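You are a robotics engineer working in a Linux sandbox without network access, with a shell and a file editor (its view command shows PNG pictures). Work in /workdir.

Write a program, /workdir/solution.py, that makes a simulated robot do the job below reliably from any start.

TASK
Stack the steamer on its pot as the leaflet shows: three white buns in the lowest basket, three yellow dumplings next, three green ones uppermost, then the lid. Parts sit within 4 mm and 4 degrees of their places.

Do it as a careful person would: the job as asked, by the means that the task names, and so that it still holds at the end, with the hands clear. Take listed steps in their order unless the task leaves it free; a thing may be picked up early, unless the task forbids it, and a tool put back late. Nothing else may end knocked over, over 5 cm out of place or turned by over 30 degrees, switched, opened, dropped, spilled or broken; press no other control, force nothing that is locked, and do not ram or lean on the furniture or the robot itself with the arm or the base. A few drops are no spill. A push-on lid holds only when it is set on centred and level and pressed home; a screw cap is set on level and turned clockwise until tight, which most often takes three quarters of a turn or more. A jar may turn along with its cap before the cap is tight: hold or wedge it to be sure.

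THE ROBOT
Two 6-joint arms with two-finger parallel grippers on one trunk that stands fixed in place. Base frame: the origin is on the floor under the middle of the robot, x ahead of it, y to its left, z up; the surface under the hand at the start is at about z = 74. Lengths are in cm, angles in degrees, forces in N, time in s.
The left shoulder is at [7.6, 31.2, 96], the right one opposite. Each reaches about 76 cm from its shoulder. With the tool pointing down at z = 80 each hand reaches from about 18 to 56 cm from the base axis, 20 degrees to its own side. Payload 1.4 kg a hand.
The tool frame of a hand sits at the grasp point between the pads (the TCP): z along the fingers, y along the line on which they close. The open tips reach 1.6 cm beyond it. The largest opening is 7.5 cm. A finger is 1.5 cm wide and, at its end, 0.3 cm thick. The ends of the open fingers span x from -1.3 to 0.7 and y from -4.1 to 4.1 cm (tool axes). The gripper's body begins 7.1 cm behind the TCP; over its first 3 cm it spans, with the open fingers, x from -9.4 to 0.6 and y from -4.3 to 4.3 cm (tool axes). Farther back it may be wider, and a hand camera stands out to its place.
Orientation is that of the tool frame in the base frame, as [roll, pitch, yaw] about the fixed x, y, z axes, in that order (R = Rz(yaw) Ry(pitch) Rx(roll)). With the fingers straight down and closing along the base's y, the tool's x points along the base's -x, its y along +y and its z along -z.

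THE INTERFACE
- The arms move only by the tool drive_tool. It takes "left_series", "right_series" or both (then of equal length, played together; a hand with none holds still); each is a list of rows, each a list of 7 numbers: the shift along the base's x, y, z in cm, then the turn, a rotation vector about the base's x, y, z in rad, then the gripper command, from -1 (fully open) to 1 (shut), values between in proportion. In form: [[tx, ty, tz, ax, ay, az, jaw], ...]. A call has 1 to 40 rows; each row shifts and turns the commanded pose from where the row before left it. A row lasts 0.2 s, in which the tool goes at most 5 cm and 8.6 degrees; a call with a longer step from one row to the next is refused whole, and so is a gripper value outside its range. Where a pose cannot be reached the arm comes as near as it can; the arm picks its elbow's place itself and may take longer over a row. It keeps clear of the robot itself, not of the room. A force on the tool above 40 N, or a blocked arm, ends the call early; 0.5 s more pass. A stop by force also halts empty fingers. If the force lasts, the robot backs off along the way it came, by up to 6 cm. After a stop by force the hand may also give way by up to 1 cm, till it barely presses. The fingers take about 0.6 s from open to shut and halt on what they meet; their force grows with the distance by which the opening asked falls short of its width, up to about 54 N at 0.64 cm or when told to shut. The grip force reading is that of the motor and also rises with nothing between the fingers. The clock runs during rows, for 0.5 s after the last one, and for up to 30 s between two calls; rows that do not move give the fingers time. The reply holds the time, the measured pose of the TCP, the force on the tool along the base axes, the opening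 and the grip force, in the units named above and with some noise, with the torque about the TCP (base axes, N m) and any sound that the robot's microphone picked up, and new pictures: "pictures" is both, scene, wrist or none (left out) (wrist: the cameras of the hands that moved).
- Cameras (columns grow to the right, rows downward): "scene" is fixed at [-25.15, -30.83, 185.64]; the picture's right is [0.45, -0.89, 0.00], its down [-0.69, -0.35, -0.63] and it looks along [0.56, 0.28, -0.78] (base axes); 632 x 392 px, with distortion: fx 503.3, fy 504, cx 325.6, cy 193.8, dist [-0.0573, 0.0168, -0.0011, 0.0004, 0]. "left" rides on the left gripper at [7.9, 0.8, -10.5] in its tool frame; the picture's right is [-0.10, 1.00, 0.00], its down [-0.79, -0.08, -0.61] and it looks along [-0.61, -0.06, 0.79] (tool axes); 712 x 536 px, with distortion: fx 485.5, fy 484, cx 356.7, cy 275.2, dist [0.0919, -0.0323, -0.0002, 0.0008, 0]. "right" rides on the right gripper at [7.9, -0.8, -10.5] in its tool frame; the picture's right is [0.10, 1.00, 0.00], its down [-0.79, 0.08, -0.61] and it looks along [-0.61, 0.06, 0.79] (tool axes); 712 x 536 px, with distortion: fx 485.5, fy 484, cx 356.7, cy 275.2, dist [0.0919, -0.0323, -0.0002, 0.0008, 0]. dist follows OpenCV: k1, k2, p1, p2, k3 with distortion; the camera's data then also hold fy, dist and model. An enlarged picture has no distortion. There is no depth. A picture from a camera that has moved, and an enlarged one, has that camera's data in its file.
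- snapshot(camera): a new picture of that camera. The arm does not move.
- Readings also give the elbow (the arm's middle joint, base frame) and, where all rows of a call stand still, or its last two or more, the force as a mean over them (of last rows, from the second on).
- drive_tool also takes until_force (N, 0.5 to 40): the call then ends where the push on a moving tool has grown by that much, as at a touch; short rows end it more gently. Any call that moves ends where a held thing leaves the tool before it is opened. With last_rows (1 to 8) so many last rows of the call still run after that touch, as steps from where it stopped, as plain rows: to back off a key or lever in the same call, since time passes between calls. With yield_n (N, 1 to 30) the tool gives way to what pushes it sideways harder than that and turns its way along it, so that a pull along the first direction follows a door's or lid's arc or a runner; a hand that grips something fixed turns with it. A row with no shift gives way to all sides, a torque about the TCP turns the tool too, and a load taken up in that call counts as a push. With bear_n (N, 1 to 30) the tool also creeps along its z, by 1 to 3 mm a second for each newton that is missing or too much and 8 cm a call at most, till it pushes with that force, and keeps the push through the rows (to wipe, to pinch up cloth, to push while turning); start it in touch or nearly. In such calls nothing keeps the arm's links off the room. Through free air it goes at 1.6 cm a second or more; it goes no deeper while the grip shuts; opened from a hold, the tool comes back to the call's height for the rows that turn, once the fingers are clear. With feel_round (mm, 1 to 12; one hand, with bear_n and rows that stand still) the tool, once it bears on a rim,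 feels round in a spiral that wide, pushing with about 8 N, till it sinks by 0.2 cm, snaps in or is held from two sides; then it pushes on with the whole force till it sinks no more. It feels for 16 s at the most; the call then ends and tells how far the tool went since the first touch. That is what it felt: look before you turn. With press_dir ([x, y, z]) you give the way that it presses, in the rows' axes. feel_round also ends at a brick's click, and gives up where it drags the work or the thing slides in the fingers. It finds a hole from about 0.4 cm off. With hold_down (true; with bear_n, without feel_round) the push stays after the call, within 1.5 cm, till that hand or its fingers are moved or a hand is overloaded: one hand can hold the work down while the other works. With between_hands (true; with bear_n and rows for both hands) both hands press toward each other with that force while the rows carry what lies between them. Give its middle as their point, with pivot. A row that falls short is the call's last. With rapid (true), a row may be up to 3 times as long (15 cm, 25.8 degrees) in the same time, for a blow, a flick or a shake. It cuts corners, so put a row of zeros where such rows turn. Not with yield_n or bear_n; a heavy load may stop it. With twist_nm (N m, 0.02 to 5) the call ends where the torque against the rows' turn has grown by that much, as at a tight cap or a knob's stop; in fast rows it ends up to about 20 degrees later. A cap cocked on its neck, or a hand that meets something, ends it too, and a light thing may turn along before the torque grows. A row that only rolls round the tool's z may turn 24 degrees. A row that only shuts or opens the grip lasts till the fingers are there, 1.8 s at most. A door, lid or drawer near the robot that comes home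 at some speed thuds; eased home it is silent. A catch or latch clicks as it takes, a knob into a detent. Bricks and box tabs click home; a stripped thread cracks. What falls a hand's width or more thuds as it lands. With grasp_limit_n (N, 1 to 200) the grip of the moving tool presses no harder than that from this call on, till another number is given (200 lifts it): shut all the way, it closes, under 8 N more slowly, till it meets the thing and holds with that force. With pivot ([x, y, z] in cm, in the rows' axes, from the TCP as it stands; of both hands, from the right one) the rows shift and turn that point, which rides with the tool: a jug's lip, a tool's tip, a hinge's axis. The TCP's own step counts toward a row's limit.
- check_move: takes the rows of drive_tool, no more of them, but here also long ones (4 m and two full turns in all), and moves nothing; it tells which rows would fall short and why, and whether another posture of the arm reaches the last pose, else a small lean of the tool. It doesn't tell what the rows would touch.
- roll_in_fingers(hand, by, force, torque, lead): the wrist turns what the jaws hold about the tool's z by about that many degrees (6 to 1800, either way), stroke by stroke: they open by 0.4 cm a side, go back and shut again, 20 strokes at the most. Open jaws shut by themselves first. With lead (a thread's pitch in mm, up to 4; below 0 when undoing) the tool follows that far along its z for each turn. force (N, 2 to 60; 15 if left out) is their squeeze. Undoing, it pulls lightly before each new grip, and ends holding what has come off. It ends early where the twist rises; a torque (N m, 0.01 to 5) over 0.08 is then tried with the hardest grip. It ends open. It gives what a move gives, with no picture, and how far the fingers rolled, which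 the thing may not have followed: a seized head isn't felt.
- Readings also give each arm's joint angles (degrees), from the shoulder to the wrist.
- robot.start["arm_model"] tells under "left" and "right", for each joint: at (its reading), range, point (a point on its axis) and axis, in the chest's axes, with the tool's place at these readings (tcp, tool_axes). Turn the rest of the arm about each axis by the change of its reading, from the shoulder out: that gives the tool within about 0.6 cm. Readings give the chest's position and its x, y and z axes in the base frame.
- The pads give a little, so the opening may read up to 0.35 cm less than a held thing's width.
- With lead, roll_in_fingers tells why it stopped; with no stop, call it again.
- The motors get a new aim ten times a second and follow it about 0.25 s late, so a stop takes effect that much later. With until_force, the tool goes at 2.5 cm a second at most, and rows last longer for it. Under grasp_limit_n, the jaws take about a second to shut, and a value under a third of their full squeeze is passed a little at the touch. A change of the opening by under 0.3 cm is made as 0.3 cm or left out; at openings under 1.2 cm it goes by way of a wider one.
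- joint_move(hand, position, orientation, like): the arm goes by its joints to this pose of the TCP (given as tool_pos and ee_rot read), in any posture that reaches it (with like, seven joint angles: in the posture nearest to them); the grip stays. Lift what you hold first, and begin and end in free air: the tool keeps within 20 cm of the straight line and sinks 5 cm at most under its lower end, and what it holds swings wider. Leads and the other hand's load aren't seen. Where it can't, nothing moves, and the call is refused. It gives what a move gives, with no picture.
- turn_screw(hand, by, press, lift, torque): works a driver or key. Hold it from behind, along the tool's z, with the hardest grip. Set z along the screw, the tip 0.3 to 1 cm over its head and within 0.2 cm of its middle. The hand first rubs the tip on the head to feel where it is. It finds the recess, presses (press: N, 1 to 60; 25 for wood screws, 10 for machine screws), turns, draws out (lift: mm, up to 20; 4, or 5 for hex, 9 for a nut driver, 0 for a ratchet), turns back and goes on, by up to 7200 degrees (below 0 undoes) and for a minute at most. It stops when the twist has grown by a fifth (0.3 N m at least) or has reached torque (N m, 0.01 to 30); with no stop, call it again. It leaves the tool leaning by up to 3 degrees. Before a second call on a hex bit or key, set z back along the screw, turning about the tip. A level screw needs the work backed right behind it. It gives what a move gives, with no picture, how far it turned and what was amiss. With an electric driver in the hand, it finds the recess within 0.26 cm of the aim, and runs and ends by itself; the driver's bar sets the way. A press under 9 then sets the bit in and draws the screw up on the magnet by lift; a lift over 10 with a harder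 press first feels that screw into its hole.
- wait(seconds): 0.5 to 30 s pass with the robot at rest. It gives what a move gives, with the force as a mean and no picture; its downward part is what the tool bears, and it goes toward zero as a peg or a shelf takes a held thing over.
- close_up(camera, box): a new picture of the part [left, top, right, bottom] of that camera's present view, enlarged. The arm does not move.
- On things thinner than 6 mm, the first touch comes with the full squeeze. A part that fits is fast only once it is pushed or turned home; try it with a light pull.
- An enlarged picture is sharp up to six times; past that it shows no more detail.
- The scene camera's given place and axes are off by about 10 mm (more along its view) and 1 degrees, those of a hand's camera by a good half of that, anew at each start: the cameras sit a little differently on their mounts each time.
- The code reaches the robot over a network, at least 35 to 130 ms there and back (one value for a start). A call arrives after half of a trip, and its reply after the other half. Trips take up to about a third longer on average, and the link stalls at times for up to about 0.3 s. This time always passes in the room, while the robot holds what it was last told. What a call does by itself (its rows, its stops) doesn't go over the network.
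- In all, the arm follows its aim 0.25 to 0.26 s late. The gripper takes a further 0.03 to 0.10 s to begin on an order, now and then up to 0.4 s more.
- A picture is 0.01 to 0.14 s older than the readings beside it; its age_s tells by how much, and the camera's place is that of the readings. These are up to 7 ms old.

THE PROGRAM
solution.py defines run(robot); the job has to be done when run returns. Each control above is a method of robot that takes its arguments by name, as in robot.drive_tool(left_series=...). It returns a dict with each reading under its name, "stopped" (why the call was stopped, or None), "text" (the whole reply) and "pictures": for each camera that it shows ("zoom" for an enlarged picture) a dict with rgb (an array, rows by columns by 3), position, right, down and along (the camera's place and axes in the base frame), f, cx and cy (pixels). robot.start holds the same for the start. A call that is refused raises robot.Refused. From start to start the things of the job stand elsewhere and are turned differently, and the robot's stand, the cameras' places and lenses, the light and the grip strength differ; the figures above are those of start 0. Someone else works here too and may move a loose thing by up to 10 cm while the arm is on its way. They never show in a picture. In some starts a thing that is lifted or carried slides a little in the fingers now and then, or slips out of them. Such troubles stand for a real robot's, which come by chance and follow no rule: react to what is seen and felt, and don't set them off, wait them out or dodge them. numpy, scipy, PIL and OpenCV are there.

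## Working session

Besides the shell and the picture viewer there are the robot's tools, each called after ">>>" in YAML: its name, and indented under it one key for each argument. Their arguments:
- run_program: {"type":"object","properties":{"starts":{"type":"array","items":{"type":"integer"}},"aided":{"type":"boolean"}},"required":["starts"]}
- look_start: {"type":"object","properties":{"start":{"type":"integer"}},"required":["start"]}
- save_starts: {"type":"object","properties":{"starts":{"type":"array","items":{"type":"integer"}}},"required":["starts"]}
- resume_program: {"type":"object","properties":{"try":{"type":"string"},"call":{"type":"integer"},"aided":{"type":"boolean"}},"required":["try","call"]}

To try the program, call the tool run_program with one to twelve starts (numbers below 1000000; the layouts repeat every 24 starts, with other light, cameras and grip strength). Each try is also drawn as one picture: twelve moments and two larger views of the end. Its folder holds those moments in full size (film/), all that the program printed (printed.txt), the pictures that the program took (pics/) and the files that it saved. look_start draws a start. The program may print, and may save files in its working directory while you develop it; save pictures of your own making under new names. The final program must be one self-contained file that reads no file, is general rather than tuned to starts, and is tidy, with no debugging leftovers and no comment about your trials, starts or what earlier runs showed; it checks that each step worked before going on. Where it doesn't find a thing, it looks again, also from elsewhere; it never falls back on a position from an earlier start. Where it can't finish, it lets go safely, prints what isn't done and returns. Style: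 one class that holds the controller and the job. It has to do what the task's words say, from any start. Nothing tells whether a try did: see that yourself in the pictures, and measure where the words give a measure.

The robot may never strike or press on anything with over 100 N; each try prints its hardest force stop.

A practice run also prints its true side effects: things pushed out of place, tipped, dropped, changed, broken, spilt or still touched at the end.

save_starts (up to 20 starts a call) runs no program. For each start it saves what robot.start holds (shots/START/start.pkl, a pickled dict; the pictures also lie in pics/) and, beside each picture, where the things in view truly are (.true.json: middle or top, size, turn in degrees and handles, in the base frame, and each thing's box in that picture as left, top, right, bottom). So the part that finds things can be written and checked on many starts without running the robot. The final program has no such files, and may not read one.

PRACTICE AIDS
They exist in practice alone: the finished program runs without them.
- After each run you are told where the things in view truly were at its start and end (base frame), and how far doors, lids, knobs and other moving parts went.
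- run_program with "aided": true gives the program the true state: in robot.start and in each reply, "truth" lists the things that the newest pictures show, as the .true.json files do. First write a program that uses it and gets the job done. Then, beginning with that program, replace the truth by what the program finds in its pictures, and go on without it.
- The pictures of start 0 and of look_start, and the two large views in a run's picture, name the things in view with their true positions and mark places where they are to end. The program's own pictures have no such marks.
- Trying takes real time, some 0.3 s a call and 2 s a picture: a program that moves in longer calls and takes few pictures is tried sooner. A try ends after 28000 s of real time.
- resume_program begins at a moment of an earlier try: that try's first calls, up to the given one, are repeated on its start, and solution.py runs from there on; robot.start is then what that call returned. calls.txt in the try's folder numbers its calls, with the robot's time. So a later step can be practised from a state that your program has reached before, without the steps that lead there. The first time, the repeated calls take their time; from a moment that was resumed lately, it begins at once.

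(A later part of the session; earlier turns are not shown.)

```bash
cd /workdir; wc -l src/*.py; cat src/a_head.py
```

```text
   438 src/a_head.py
   363 src/b_est.py
   135 src/c_find.py
   243 src/d_plan.py
   164 src/e_move.py
   436 src/f_job.py
   114 src/z_dev.py
  1893 total
"""Stack the dumpling steamer on its pot as the leaflet shows.

Both hand cameras look at the table. One Kalman filter matches the outlines of the
parts to the pictures and so learns where the parts are and how each arm truly
differs from its readings. Every part is then picked, measured in the hand, set
down and checked, in the order of the leaflet. Lengths are in cm, angles in degrees.
"""
from contextlib import suppress

import cv2
import numpy as np
from numpy.linalg import inv, norm
from scipy.spatial.distance import cdist
from scipy.spatial.transform import Rotation


class Record:
    """A bundle of named values."""

    def __init__(self, **values):
        self.__dict__.update(values)


class Setback(Exception):
    """A step did not work out as planned."""


# ---------------------------------------------------------------- the robot
HANDS = ("left", "right")
OTHER = {"left": "right", "right": "left"}
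SIDE = {"left": 1, "right": -1}
UP = np.array([0.0, 0.0, 1.0])
AXES = np.eye(3)[[2, 1, 1, 1, 0, 2]]
UPPER_ARM, FOREARM, ELBOW_SET = 26.4, np.hypot(6, 24.5), np.arctan2(6, 24.5)
STRETCH = 51.0                                   # shoulder to wrist, just short of straight
JOINT_LOW = np.array([-100, -80, 15, -83, -82, -113])
JOINT_HIGH = np.array([100, 112, 165, 83, 82, 113])
FRICTION = np.array([0.33, 0.2, 0.5, 0.65, 0.58, 0.77])  # how far an unloaded joint trails its aim
DRAG = np.array([0, 0.14, 0.09, 0.35, 1.2, 0])           # and how much farther for each N m on it
DROOP = np.array([0, 0.04, 0.02, 0.1, 0.7, 0])           # how far it gives to each N m of the arm's weight
GIVE = np.array([0.7, 0.7, 0.7, 5.7, 5.7, 5.7])          # and to each N m of a load
DRIFT = np.array([0.03, 0.03, 0.03, 0.05, 0.05, 0.05])   # how far the commanded pose may stray from its record
SHOULDER_LIFT = np.eye(6)[1]
BACKLASH = np.array([0.18, 0.075, 0.02, 0.02, 0.07, 0.05])
LEAD_IN = 1.2 * np.eye(6)[0]                     # a last swing that takes up the backlash of the first joint
LINK_MASSES = ((1, (0, 0, 13), 1.2), (2, (-5, 0, 12), 1.0), (3, (0, 0, 5), 0.45),
               (4, (0, 0, 1), 0.4), (5, (0, 0, 7), 0.7))
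FULL_OPENING = 7.5
TRUNK_FRONT, TRUNK_TOP = 15.0, 94.0
ARM_MARGIN = 2.0                                 # extra room between the two arms
VIEW_LEAD = 22.0                                 # from the fingers' line to the clear part of the picture
FINGERTIP = (0.55, 0.13, 1.6)                    # x, y beyond the pad, z

# What the filter learns about an arm, six numbers each: usual value and spread.
ARM_ERRORS = {
    "zero": (np.zeros(6), [2, 2, 2, 2.5, 2.5, 2.5]),
    "stand": (np.zeros(6), [1, 1, 1, 1, 1, 1]),
    "mount": (np.zeros(6), [0.5, 0.5, 0.5, 0.7, 0.7, 0.7]),
    "play": (BACKLASH, [0.02, 0.03, 0.03, 0.03, 0.04, 0.04]),
    "sag": ([0, 0.04, 0.03, 0.35, 0.8, 0.5], [0.01, 0.04, 0.04, 0.25, 0.4, 0.3]),
    "wobble": (np.zeros(6), [0.06, 0.06, 0.06, 0.1, 0.1, 0.1]),
    "illusion": (np.zeros(6), [0.1, 0.1, 0.1, 2, 2, 2]),   # how far off a dumpling seems between the fingers
}

# ---------------------------------------------------------------- the parts
TABLE, BOARD_TOP = 74.0, 75.2
FOOT, FLOOR = 0.8, 1.2                           # a basket's foot and slats, above its bottom
WALL = 7.55                                      # radius of the middle of a basket's wall
RING = 3.65                                      # radius on which the dumplings sit
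LAYERS = ("bun", "shumai", "green")

# rings: (radius, height, half that shows it); hull: (radius, height) of a convex body;
# solids: (inner radius, outer radius, bottom, top); spots: (radius, height) showing the tint.
SHAPES = {
    "pot": Record(
        radius=8.3, height=6.0, tint="plain", spots=[(7.8, 6.0)],
        rings=[(8.27, 6.0, "far"), (8.3, 6.0, "near"), (7.35, 5.82, "far face"), (7.42, 5.96, "near face")],
        sides=[], solids=[(7.3, 8.3, 0, 6.0), (0, 7.4, 0, 0.3)]),
    "basket": Record(
        radius=7.9, height=5.8, tint="yellow", spots=[(7.55, 5.8)],
        rings=[(8.0, 5.8, "far"), (7.97, 5.78, "near"), (7.28, 5.67, "far face"), (7.31, 5.74, "near face"),
               (7.97, 0.77, "near")],
        sides=[(7.95, 1.2, 5.5)], solids=[(7.2, 7.9, FOOT, 5.8), (0, 7.0, 0, FLOOR)]),
    "lid": Record(
        radius=7.9, height=5.9, tint="yellow", spots=[(5.0, 3.6)],
        rings=[(8.0, 2.93, "far"), (7.98, 2.98, "near"), (7.98, 0.79, "near")],
        sides=[(7.97, 1.1, 2.8)], solids=[(0, 7.9, FOOT, 3.1), (0, 5.0, 0, 3.8), (0, 3.0, 0, 4.1), (0, 1.2, 0, 5.9)]),
    "bun": Record(
        radius=2.3, height=3.4, tint="white", spots=[(1.0, 2.6)],
        hull=[(1.5, 0), (2.0, .3), (2.22, .8), (2.29, 1.35), (2.2, 1.95), (1.76, 2.55), (1.05, 2.97), (.48, 3.4)], sides=[],
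        solids=[(0, 2.3, 0, 1.9), (0, 1.8, 0, 2.6), (0, 0.9, 0, 3.4)]),
    "shumai": Record(
        radius=1.85, height=3.2, tint="pink", spots=[(0.8, 3.0)],
        hull=[(1.55, 0), (1.77, .3), (1.8, 1.0), (1.78, 2.9)], sides=[],
        solids=[(0, 1.85, 0, 3.2)]),
    "green": Record(
        radius=2.0, height=3.2, tint="green", spots=[(0.9, 2.4)],
        hull=[(1.3, 0), (1.75, .28), (1.95, .75), (2.0, 1.27), (1.92, 1.85), (1.54, 2.4), (.92, 2.8), (.42, 3.2)], sides=[],
        solids=[(0, 2.0, 0, 1.8), (0, 1.6, 0, 2.45), (0, 0.8, 0, 3.2)]),
}
HANDLE = np.array([(8.5, 2.2), (9.6, 2.05), (10.3, 1.3), (10.3, -1.3), (9.6, -2.05), (8.5, -2.2)])
HANDLE_HEIGHT, HANDLE_WIRE = 4.75, 0.33
BOARD_SIZE = np.array([40.0, 12.0])
LEAFLET_BEHIND, LEAFLET_LEAN, LEAFLET_TOP = 13.5, 0.45, 101.0
WORK_AREA = ((16, 94), (-32, 54))

# How a part is held: at which height and where on the fingers, how wide they may read on it and when
# just clear of it, and how hard they grip; its mass (kg).
HOLDS = {
    "basket": Record(height=4.9, pinch=(0, 0, 0), widths=(0.33, 1.05), loose=1.55, force=35, mass=0.09),
    "lid": Record(height=5.25, pinch=(0, 0, 1.0), widths=(1.6, 2.65), loose=3.2, force=25, mass=0.08),
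    "bun": Record(height=1.35, pinch=(0.3, 0, 0.9), widths=(2.8, 4.7), loose=5.1, force=2, mass=0.03),
    "shumai": Record(height=2.1, pinch=(0.3, 0, 0.85), widths=(2.0, 3.8), loose=4.15, force=4, mass=0.02),
    "green": Record(height=1.27, pinch=(0.3, 0, 0.9), widths=(2.3, 4.1), loose=4.5, force=2, mass=0.02),
}
DROPS = (0, 0.4, 0.8)                            # heights over the slats at which a dumpling may be let go
RIM_GAP = 0.35                                   # room that the fingers keep to the basket as they let go
REACH_MARGIN = 0.7                               # a held basket may hang this much farther out than planned
LIFT = 3.5                                       # how far above its grip a hand is clear of a part
PARTS = {"basket": 3, "lid": 1, "pot": 1, "green": 3, "shumai": 3, "bun": 3}

# Tolerances of a trim: shifts along and turns about x, y, z.
ROUGH = (0.25, 0.25, 0.6, 2.5, 2.5, 2.5)
GRASPING = (0.15, 0.15, 0.18, 2.5, 2.5, 2.5)
AIMING = (0.08, 0.08, 0.2, 3, 3, 3)
SETTING = (0.12, 0.12, 0.27, 5, 5, 5)
SEATING = (0.09, 0.09, 0.2, 1.3, 1.3, 1.3)

# How far a placed part may be off: sideways, in height, in tilt and in the turn of its slats.
SOFT_LIMITS, LIMITS, TASK_LIMITS = (0.31, 0.4, 10, 1), (0.24, 0.25, 2.5, 2), (0.4, 0.4, 4, 4)

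# Tool poses well above the table: place, heading, tilt.
PARKED = {"left": ((27, 44, 98), 0, 10), "right": ((28, -30, 98), 0, 10)}
SURVEY = {
    "left": (((44, 20, 98), -35, 12), ((50, 30, 94), -70, 15), ((58, 34, 97), 5, 32), ((60, 20, 96), -10, 35),
             ((52, 8, 98), -35, 25), ((36, 8, 95), -75, 12)),
    "right": (((40, 2, 96), 45, 18), ((52, -4, 98), 45, 32), ((42, -14, 97), 0, 14), ((27, -10, 96), 50, 2),
              ((30, 2, 96), 20, 14), ((44, 2, 94), 80, 25)),
}
SEARCH_PLACES = ((50, 16), (36, 0), (60, 30), (74, 34), (76, 16), (62, 2), (48, -14), (28, -10), (36, -24))

OUTLINE_ERROR = np.array([0.03, 0.03, 0.03, 0.2, 0.2, 0.2])
SOFT_OUTLINE_ERROR = np.array([0.05, 0.05, 0.05, 3, 3, 3])

# Spreads of a thing's pose: shifts along x, y, z and tilts about x, y.
STANDING = (1.0, 1.0, 0.02, 0.1, 0.1)            # newly found on a flat top
NUDGED = (0.5, 0.5, 0.05, 0.5, 0.5)              # touched where it stands
SHIFTED = (0.25, 0.25, 0.05, 0.5, 0.5)           # touched in the stack
CARRIED = (0.08, 0.04, 0.08, 0.8, 0.8)           # after a move in the fingers
SLID = (0.7, 0.7, 0.7, 6, 6)                     # after a slide in the fingers, or askew in the stack


# ---------------------------------------------------------------- geometry
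def frame(shift=(0, 0, 0), turn=(0, 0, 0)):
    """Transforms from shifts and rotation vectors. Like all helpers here, it takes stacks."""
    shift, turn = np.broadcast_arrays(np.asarray(shift, float), np.asarray(turn, float))
    pose = np.zeros(shift.shape[:-1] + (4, 4))
    rotation = Rotation.from_rotvec(np.radians(turn).reshape(-1, 3)).as_matrix()
    pose[..., :3, :3] = rotation.reshape(shift.shape[:-1] + (3, 3))
    pose[..., :3, 3] = shift
    pose[..., 3, 3] = 1
    return pose


def nudge(six):
    return frame(six[..., :3], six[..., 3:])


def spin(axis, angle):
    return frame(turn=np.asarray(angle, float)[..., None] * np.eye(3)[axis])


def apply(pose, points):
    return np.asarray(points) @ np.swapaxes(pose[..., :3, :3], -1, -2) + pose[..., None, :3, 3]


def step(start, end):
    """The shift and the rotation vector, in outer axes, from one pose to another."""
    rotation = end[..., :3, :3] @ np.swapaxes(start[..., :3, :3], -1, -2)
    turn = Rotation.from_matrix(rotation.reshape(-1, 3, 3)).as_rotvec(degrees=True)
    return np.concatenate([end[..., :3, 3] - start[..., :3, 3], turn.reshape(rotation.shape[:-1])], -1)


def unit(vectors):
    return vectors / np.maximum(norm(vectors, axis=-1, keepdims=True), 1e-9)


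def level(angle):
    angle = np.radians(angle)
    return np.stack([np.cos(angle), np.sin(angle), 0 * angle], -1)


def bearing(vector):
    return np.degrees(np.arctan2(vector[..., 1], vector[..., 0]))


def wrap(angle, period=360):
    return (angle + period / 2) % period - period / 2


def grid(*axes):
    return [a.ravel() for a in np.meshgrid(*axes, indexing="ij")]


def tool_pose(place, heading, tilt):
    """Fingers down, then raised by tilt toward heading; the camera hangs below and behind."""
    return frame(place) @ spin(2, heading) @ spin(1, 180 - np.asarray(tilt, float))


# ---------------------------------------------------------------- the arm as it reads
def shoulder(hand):
    return np.array([6.0, 30.0 * SIDE[hand], 96.0])


def links(hand, joints):
    """The frames of the six joints and of the tool."""
    origins = (shoulder(hand), (2, 0, 0), (0, 0, UPPER_ARM), (-6, 0, 24.5), (0, 0, 7.41), (0, 0, 0))
    frames = [np.eye(4)]
    for i, origin in enumerate(origins):
        frames.append(frames[-1] @ frame(origin, joints[..., i, None] * AXES[i]))
    return frames[1:] + [frames[-1] @ frame((4.4, 0, 16.62))]


def forward(hand, joints):
    return links(hand, joints)[-1]


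def inverse(hand, pose):
    """Joint angles for a tool pose, and the room left to the arm's limits (below 0: out of reach)."""
    x_axis, z_axis = pose[..., :3, 0], pose[..., :3, 2]
    wrist = pose[..., :3, 3] - 4.4 * x_axis - 16.62 * z_axis - shoulder(hand)
    swing = bearing(wrist)
    ahead, across = level(swing), level(swing + 90)
    pitch = np.arctan2((z_axis * ahead).sum(-1), z_axis[..., 2]) % (2 * np.pi)
    out = norm(wrist[..., :2], axis=-1) - 2 - 7.41 * np.sin(pitch)
    up = wrist[..., 2] - 7.41 * np.cos(pitch)
    span = np.hypot(out, up)
    bend = np.arccos(np.clip((span ** 2 - UPPER_ARM ** 2 - FOREARM ** 2) / (2 * UPPER_ARM * FOREARM), -1, 1))
    lean = np.arctan2(out, up) - np.arctan2(FOREARM * np.sin(bend), UPPER_ARM + FOREARM * np.cos(bend))
    unrolled = ahead * np.cos(pitch)[..., None] - np.sin(pitch)[..., None] * UP
    roll = np.arctan2((np.cross(unrolled, x_axis) * z_axis).sum(-1), (unrolled * x_axis).sum(-1))
    yaw = -np.arcsin(np.clip((z_axis * across).sum(-1), -1, 1))
    elbow = bend + ELBOW_SET
    joints = np.degrees(np.stack([np.radians(swing), lean, elbow, pitch - lean - elbow, yaw, roll], -1))
    room = np.minimum(joints - JOINT_LOW, JOINT_HIGH - joints).min(-1) / 5
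    return joints, np.minimum(room, STRETCH - span)


def weight_torques(hand, joints, masses=LINK_MASSES):
    frames = links(hand, joints)
    torques = np.zeros(joints.shape)
    for link, centre, mass in masses:
        centre = apply(frames[link], [centre])[..., 0, :]
        for j in range(min(link + 1, 6)):
            moment = np.cross(centre - frames[j][..., :3, 3], (0, 0, -0.0981 * mass))
            torques[..., j] += (moment * (frames[j][..., :3, :3] @ AXES[j])).sum(-1)
    return torques


def above(hand, pose, height, tip=0):
    """Tool poses raised by a height and tipped up on the way, as a stretched arm has to lift them."""
    place = pose[..., :3, 3]
    sideways = level(bearing(place - shoulder(hand)) - 90)
    return frame(place + height * UP, np.asarray(0.9 * height + tip)[..., None] * sideways) @ frame(-place) @ pose


def finger(side, opening):
    """Points on the edges of one wedge-shaped finger, in the tool frame."""
    low, high = np.arange(1.6, -7.1, -0.43), np.array([1.6, 1, 0.3, -0.5, -1.4, -2.4, -3.9, -5, -7])
    z = np.r_[low, high]
    x = np.r_[0.65 + 0 * low, np.interp(-high, [-1.6, 0.3, 2.4, 3.9, 5, 7], [-0.7, -2.3, -4.4, -6.2, -8.6, -9.4])]
    thickness = np.interp(-z, [-1.6, -0.8, 1.1, 2.5, 7], [0.3, 0.45, 0.52, 1.05, 2.4])
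    return np.vstack([np.c_[x, side * (opening / 2 + t), z] for t in (0 * z, thickness)])


# ---------------------------------------------------------------- pictures
def project(view, points):
    """Pixels of points given in the camera's frame."""
    depth = np.maximum(points[..., 2], 1.0)
    x, y = points[..., 0] / depth, points[..., 1] / depth
    k1, k2, p1, p2 = view.distortion[:4]
    r2 = np.minimum(x * x + y * y, 1.5)
    gain = 1 + r2 * (k1 + k2 * r2)
    return np.stack([x * gain + 2 * p1 * x * y + p2 * (r2 + 2 * x * x),
                     y * gain + 2 * p2 * x * y + p1 * (r2 + 2 * y * y)], -1) * view.focal + view.centre


def lookup(image, pixels, *layer):
    """Values of an image (or of layers of a stack of images) at the nearest pixels."""
    rows, columns = image.shape[-2:]
    return image[(*layer, np.clip(pixels[..., 1] + 0.5, 0, rows - 1).astype(int),
                  np.clip(pixels[..., 0] + 0.5, 0, columns - 1).astype(int))]


def edge_maps(soft):
    """For eight directions, how surely an edge runs near each pixel (fine and coarse), and the grain."""
    gx, gy = (cv2.Sobel(soft, cv2.CV_32F, *order, scale=0.125) for order in ((1, 0), (0, 1)))
    xx, xy, yy = (cv2.blur((a * b).sum(2), (3, 3)) for a, b in ((gx, gx), (gx, gy), (gy, gy)))
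    grain = max(0.12, 2.5 * float(np.sqrt(np.percentile(xx + yy, 30))))
    fine, coarse = [], []
    for c, s, _ in level(np.arange(8) * 22.5).tolist():
        across = c * c * xx + 2 * c * s * xy + s * s * yy
        strength = np.sqrt(np.maximum(across - 4 * (xx + yy - across), 0))
        sure = (255 * strength / (strength + grain)).astype(np.uint8)
        fine.append(cv2.blur(sure, (3, 3)))
        coarse.append(cv2.blur(cv2.dilate(sure, np.ones((7, 7))), (5, 5)))
    return np.array(fine), np.array(coarse), grain


def tint_maps(rgb):
    """Which pixels have which colour, with the greys of the picture taken as neutral."""
    log = np.log(cv2.GaussianBlur(rgb.astype(np.float32), (0, 0), 1.2) + 6)
    red, blue, light = log[..., 0] - log[..., 1], log[..., 2] - log[..., 1], log.mean(2)
    grey = (light > np.percentile(light, 50)) & (abs(red) < 0.25) & (abs(blue) < 0.3)
    white = light.max()
    if grey.any():
        red, blue, white = red - np.median(red[grey]), blue - np.median(blue[grey]), np.median(light[grey])
    plain = (abs(red) < 0.15) & (blue > -0.2)
    return {"green": (red < -0.14) & (blue < -0.25), "pink": (red > 0.14) & (blue > -0.22),
            "yellow": (red > -0.02) & (blue < -0.16), "plain": plain,
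            "white": plain & (light > white - 0.6)}


def outline(kind, eye):
    """Points and tangents of the edges that a part shows to an eye, all in the part's frame."""
    shape = SHAPES[kind]
    points, tangents = [], []
    if kind in LAYERS:
        sight = eye - (0, 0, shape.height / 2)
        first = unit(np.cross(sight, (1e-3, 0, 1)))
        circle = level(np.arange(0, 361, 2.0))
        normals = circle[:, :1] * first + circle[:, 1:2] * np.cross(unit(sight), first)
        normals = unit(normals + sight * 0.85 * shape.radius / (sight @ sight))
        radii, heights = np.array(shape.hull).T
        outermost = (np.outer(norm(normals[:, :2], axis=1), radii) + np.outer(normals[:, 2], heights)).argmax(1)
        edge = np.c_[unit(normals[:, :2]) * radii[outermost, None], heights[outermost]]
        lengths = np.r_[0, np.cumsum(norm(np.cross(np.diff(edge, axis=0), unit(sight)), axis=1))]
        edge = np.stack([np.interp(np.arange(40) / 40 * lengths[-1], lengths, column) for column in edge.T], 1)
        points.append(edge)
        tangents.append(unit(np.roll(edge, 1, 0) - np.roll(edge, -1, 0)))
    else:
        outward = level(np.arange(0, 360, np.clip(norm(eye) / 6, 2, 5)))
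        for radius, height, half in shape.rings:
            ring = outward * radius + (0, 0, height)
            sight = unit(eye - ring)
            keep = (sight * outward).sum(1) * (1 if "near" in half else -1) > 0.02
            if "face" in half:
                keep &= sight[:, 2] > 0.25
            points.append(ring[keep])
            tangents.append(np.cross(UP, outward[keep]))
    for radius, bottom, top in shape.sides:
        heights = np.arange(bottom, top, 0.4)
        if norm(eye[:2]) > max(1.1 * radius, 0.5 * eye[2]):
            for side in (-1, 1):
                angle = bearing(eye) + side * np.degrees(np.arccos(radius / norm(eye[:2])))
                points.append(radius * level(angle) + np.outer(heights, UP))
                tangents.append(np.tile(UP, (len(heights), 1)))
    return np.vstack(points), np.vstack(tangents)


def distance(kind, points):
    """How far points lie outside a part (below 0: inside), in the part's frame."""
    radius, height = np.hypot(points[..., 0], points[..., 1]), points[..., 2]
    least = np.inf
    for inner, outer, bottom, top in SHAPES[kind].solids:
        out = np.maximum(radius - outer, inner - radius) if inner else radius - outer
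        up = np.maximum(height - top, bottom - height)
        least = np.minimum(least, np.hypot(np.maximum(out, 0), np.maximum(up, 0)) + np.minimum(np.maximum(out, up), 0))
    return least


def surface(kind):
    """Points on a part's rims, in its frame."""
    circle = level(np.arange(0, 360, 30.0 if kind in LAYERS else 12.0))
    rims = SHAPES[kind].hull[:4] if kind in LAYERS else [(7.0, 0), (7.9, FOOT), SHAPES[kind].rings[0][:2]]
    return np.vstack([radius * circle + (0, 0, height) for radius, height in rims])


def body_grip(kind, heading, tilt, roll):
    """The tool's pose in the frame of a dumpling or the lid that it holds."""
    hold = HOLDS[kind]
    return tool_pose(hold.height * UP, heading, tilt) @ spin(2, roll) @ frame(np.negative(hold.pinch))


def wall_grip(heading, tilt, side):
    """The tool's pose in the frame of a basket whose wall it pinches."""
    height = HOLDS["basket"].height + np.clip(0.02 * (tilt - 45), -0.2, 0.4)
    return tool_pose(WALL * level(heading + 90 * side) + 0.15 * level(heading) + np.outer(height, UP), heading, tilt)


def blocks(kind, points, eye):
    """Which points a part hides from an eye, all in the part's frame."""
    ray = eye - points
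    hidden = np.zeros(len(points), bool)
    a, b = (ray[:, :2] ** 2).sum(1) + 1e-9, (ray[:, :2] * points[:, :2]).sum(1)
    for inner, outer, bottom, top in SHAPES[kind].solids:
        radius = (inner + outer) / 2 if inner else outer - 0.15
        root = np.sqrt(np.maximum(b * b - a * ((points[:, :2] ** 2).sum(1) - radius ** 2), 0))
        enter, leave = (-b - root) / a, (-b + root) / a
        for first, last in ((enter, enter), (leave, leave)) if inner else ((enter, leave),):
            first, last = np.maximum(first, 0), np.minimum(last, 1)
            heights = points[:, 2] + np.array([first, last]) * ray[:, 2]
            hidden |= (root > 0) & (first <= last) & (heights.max(0) > bottom + 0.05) & (heights.min(0) < top - 0.12)
    return hidden


def edge_pixels(view, pose, points, tangents):
    """Pixels of edge points of a part at a pose in the camera's frame, and the normals there."""
    pixels = project(view, apply(pose, points))
    along = unit(project(view, apply(pose, points + 0.05 * tangents)) - pixels)
    return pixels, along[..., ::-1] * (1, -1)


def edge_score(view, maps, poses, points, tangents):
    """For each pose, the summed edge strength under the outline and the number of points in view."""
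    normals = edge_pixels(view, poses[len(poses) // 2], points, tangents)[1]
    directions = np.round(bearing(normals) / 22.5).astype(int) % 8
    pixels = project(view, apply(poses, points))
    shown = lookup(view.clear, pixels) > 0
    return (lookup(maps, pixels, directions) * shown).sum(1) / 255, shown.sum(1)


def trace(view, pixels, normals, reach):
    """How far along each normal the picture's edge lies, and whether there is one."""
    offsets = np.arange(-reach - 1, reach + 1.1, 0.5)
    line = pixels[:, None] + offsets[:, None] * normals[:, None]
    along = normals[:, None, ::-1] * (1, -1)
    colours = sum(cv2.remap(view.soft, (line + k * along).astype(np.float32), None, cv2.INTER_LINEAR)
                  for k in (-2, 0, 2)) / 3
    slope, offsets = norm(colours[:, 2:] - colours[:, :-2], axis=2), offsets[1:-1]
    peaks = (slope[:, 1:-1] >= slope[:, :-2]) & (slope[:, 1:-1] >= slope[:, 2:])
    best = np.argmax(peaks * slope[:, 1:-1] * np.exp(-0.5 * (offsets[1:-1] / reach) ** 2), 1)
    rows = np.arange(len(pixels))
    before, at, after = (slope[rows, best + k] for k in range(3))
    shift = 0.25 * (before - after) / np.minimum(before - 2 * at + after, -1e-6)
    return offsets[best + 1] + np.clip(shift, -0.25, 0.25), peaks[rows, best] & (at > view.grain)
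```

```bash
cd /workdir; cat src/e_move.py
```

```text
    # ------------------------------------------------------------ moving
    def take_in(self, reply, hand=None, path=()):
        """Note a reply's readings. The slack in a joint's gear follows the way that it last went."""
        posture = {}
        for name in HANDS:
            joints, slack = self.read_joints(reply, name), self.posture[name].slack
            stops = [self.posture[name].joints, *(path[:-1] if name == hand else ()), joints]
            for change in np.diff(stops, axis=0):
                slack = np.clip(slack - change / BACKLASH, -1, 1)
            posture[name] = Record(joints=joints, slack=slack, opening=reply[name + "_gripper_width"])
        self.assume(posture)

    def series(self, hand, rows):
        jaw = self.arms[hand].jaw
        return {hand + "_series": [[*row[:3].tolist(), *np.radians(row[3:]).tolist(), jaw] for row in rows]}

    def play(self, hand, rows, path=(), **options):
        """Send rows to a hand. Whatever ends them early is a setback."""
        for first in range(0, len(rows), 40):
            reply = self.robot.drive_tool(**self.series(hand, rows[first:first + 40]), **options)
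            self.take_in(reply, hand, path)
            short = reply["stopped"] or "short by" in reply["text"]
            if short: print("SHORT", self.robot.n, reply["stopped"], [l for l in reply["text"].split("\n") if "short by" in l])  # DEV
            if self.has_lost_load(hand):
                thing, self.arms[hand].load = self.arms[hand].load, None
                self.realign(hand, reply)
                self.lose(thing)
                raise Setback(f"the {thing.kind} slipped out of the {hand} hand")
            if short:
                self.realign(hand, reply)
                raise Setback(f"the {hand} hand was stopped")

    def realign(self, hand, reply):
        """After a call that ended early, give the arm a known aim again, at which it stays where it is."""
        joints = self.posture[hand].joints
        self.arms[hand].aim = joints + self.lag(hand, joints, np.zeros(6))
        pose = forward(hand, self.arms[hand].aim)
        angles = Rotation.from_matrix(pose[:3, :3]).as_euler("xyz", degrees=True)
        with suppress(self.robot.Refused):
            self.take_in(self.robot.joint_move(hand=hand, position=pose[:3, 3].tolist(), orientation=angles.tolist(),
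                                               like=list(reply[hand + "_joint angles"])))

    def has_lost_load(self, hand):
        load = self.arms[hand].load
        return bool(load) and self.posture[hand].opening < HOLDS[load.kind].widths[0]

    def lag(self, hand, joints, way):
        """How far each joint's aim must lie beyond it for it to move that way (0: to stay put)."""
        arm = self.arms[hand]
        own, load = weight_torques(hand, joints), np.zeros(6)
        if arm.load:
            centre = apply(self.own_pose(arm.load), [2 * UP])[0]
            load = weight_torques(hand, joints, [(6, centre, HOLDS[arm.load.kind].mass)])
        friction = FRICTION + DRAG * abs(own + load) + arm.extra_lag[(way > 0).astype(int), np.arange(6)]
        return way * friction - DROOP * own - GIVE * load

    def learn_lag(self, hand, way):
        """Explain where the joints that moved have stopped: by a drift of the commanded pose, else by friction."""
        arm, joints = self.arms[hand], self.posture[hand].joints
        surprise = abs(way) * np.clip(arm.aim - joints - self.lag(hand, joints, way), -3, 3)
        drifts = inv(step(forward(hand, arm.aim), forward(hand, arm.aim + 0.01 * np.eye(6))).T / 0.01) * DRIFT
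        felt = drifts * abs(way)[:, None]
        drift = drifts @ felt.T @ np.linalg.solve(felt @ felt.T + 0.3 ** 2 * np.eye(6), surprise)
        arm.aim = arm.aim - drift
        arm.extra_lag[(way > 0).astype(int), np.arange(6)] += 0.25 * np.clip(way * (surprise - drift), -0.6, 0.6)

    def drive(self, hand, path, pace):
        """Follow joint waypoints at pace (cm a row). Each joint's aim leads it by its lag."""
        arm = self.arms[hand]
        start = joints = self.posture[hand].joints
        aims = [arm.aim]
        for goal in path:
            way = np.sign(goal - joints) * (abs(goal - joints) > 0.03)
            if way.any():
                ahead, needed = aims[-1] - joints, self.lag(hand, goal, way)
                stuck = (abs(goal - joints) < 1) & (way * (ahead - needed) > 0) & (abs(ahead - needed) < 1.5)
                taut = joints + np.where(stuck, ahead, self.lag(hand, joints, 0.85 * way))
                aims += self.subdivide(hand, aims[-1], taut, 4.5, ease=False)
                aims += self.subdivide(hand, taut, goal + np.where(stuck, ahead, needed), pace, ease=True)
                start, joints = joints, goal
        if len(aims) > 1:
            poses = forward(hand, np.array(aims + aims[-1:]))
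            arm.aim = aims[-1]
            self.play(hand, step(poses[:-1], poses[1:]), path)
            moved = self.posture[hand].joints - start
            self.learn_lag(hand, np.sign(moved) * (abs(moved) > (0.25 if len(path) == 1 else 1.5)))

    @staticmethod
    def subdivide(hand, start, end, pace, ease):
        """Aims from start to end, one a row."""
        shares = np.linspace(0, 1, 41)
        poses = forward(hand, start + shares[:, None] * (end - start))
        steps = step(poses[:-1], poses[1:])
        rows = np.r_[0, np.cumsum(np.maximum(norm(steps[:, :3], axis=1), norm(steps[:, 3:], axis=1) / 1.8))] / pace
        times = np.linspace(0, 1, int(rows[-1] * (1.5 if ease else 1)) + 2)[1:]
        if ease:
            times = times ** 2 * (3 - 2 * times)
        return [start + share * (end - start) for share in np.interp(times * rows[-1], rows, shares)]

    def travel(self, hand, joints):
        """Go a long way. If the other arm is in the way and free, it is parked first."""
        try:
            path = self.route(hand, joints)
        except Setback:
            if self.arms[OTHER[hand]].load:
                raise
            self.park(OTHER[hand])
            path = self.route(hand, joints)
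        self.drive(hand, path, 2.5 if self.arms[hand].load else 4.0)

    def park(self, hand):
        self.drive(hand, self.route(hand, inverse(hand, tool_pose(*PARKED[hand]))[0]), 4.0)

    def slide(self, hand, *poses):
        """Go a short way, slowly and straight."""
        self.drive(hand, self.solve(hand, np.array(poses))[0], 0.8)

    def sunk(self, hand, goal, point):
        """The joints at which the shoulder alone has lowered a point of the tool to the height of its goal."""
        joints = self.posture[hand].joints
        for _ in range(2):
            heights = apply(self.tool(hand, joints=joints + np.outer((0, 1), SHOULDER_LIFT)), [point])[:, 0, 2]
            joints = joints + SHOULDER_LIFT * (apply(goal, [point])[0, 2] - heights[0]) / (heights[1] - heights[0])
        return joints

    def settle(self, hand, goal, tolerance, point=(0, 0, 0), tries=6, hovering=False):
        """Trim a point of the tool onto its goal, or, hovering, to where the shoulder will lower it onto it.

        Shoulder and elbow move in jerks, so they are used last.
        """
        for _ in range(tries):
            joints = self.sunk(hand, goal, point) if hovering else self.posture[hand].joints
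            poses = self.tool(hand, joints=joints + 0.1 * np.eye(7, 6, -1)) @ frame(point)
            error = step(poses[0], goal @ frame(point)) / tolerance
            if abs(error).max() < 1:
                return True
            for used in ((1, hovering, 0, 1, 1, 1), (1, 1, 0, 1, 1, 1), (1, 1, 1, 1, 1, 1)):
                slopes = step(poses[0], poses[1:]).T / 0.1 / np.array(tolerance)[:, None] * used
                change = np.linalg.solve(slopes.T @ slopes + 0.05 * np.eye(6), slopes.T @ error)
                if abs(error - slopes @ change).max() < 0.7:
                    break
            change[abs(slopes * change).max(0) < 0.3] = 0
            change *= min(1, 5 / (abs(change).max() + 1e-9))
            if hovering and abs(change[1]) < 0.4:
                change[1] = 0
            change += (change != 0) * BACKLASH * (self.posture[hand].slack + np.sign(change))
            self.drive(hand, [self.posture[hand].joints + change], 0.6)
        return False

    def open(self, hand, opening):
        self.arms[hand].jaw = max(1 - 2 * opening / FULL_OPENING, -1.0)
        self.arms[hand].load = None
        self.play(hand, np.zeros((3, 6)))

    def close(self, hand, kind):
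        """Shut the fingers in one go with a limited force. Returns the width at which they halt."""
        self.arms[hand].jaw = 1.0
        self.play(hand, np.zeros((18, 6)), grasp_limit_n=HOLDS[kind].force)
        return self.posture[hand].opening

    def look(self, hand):
        self.take_in(self.robot.wait(seconds=0.5))
        return self.study(self.develop(hand, self.robot.snapshot(camera=hand)["pictures"][hand]))
```

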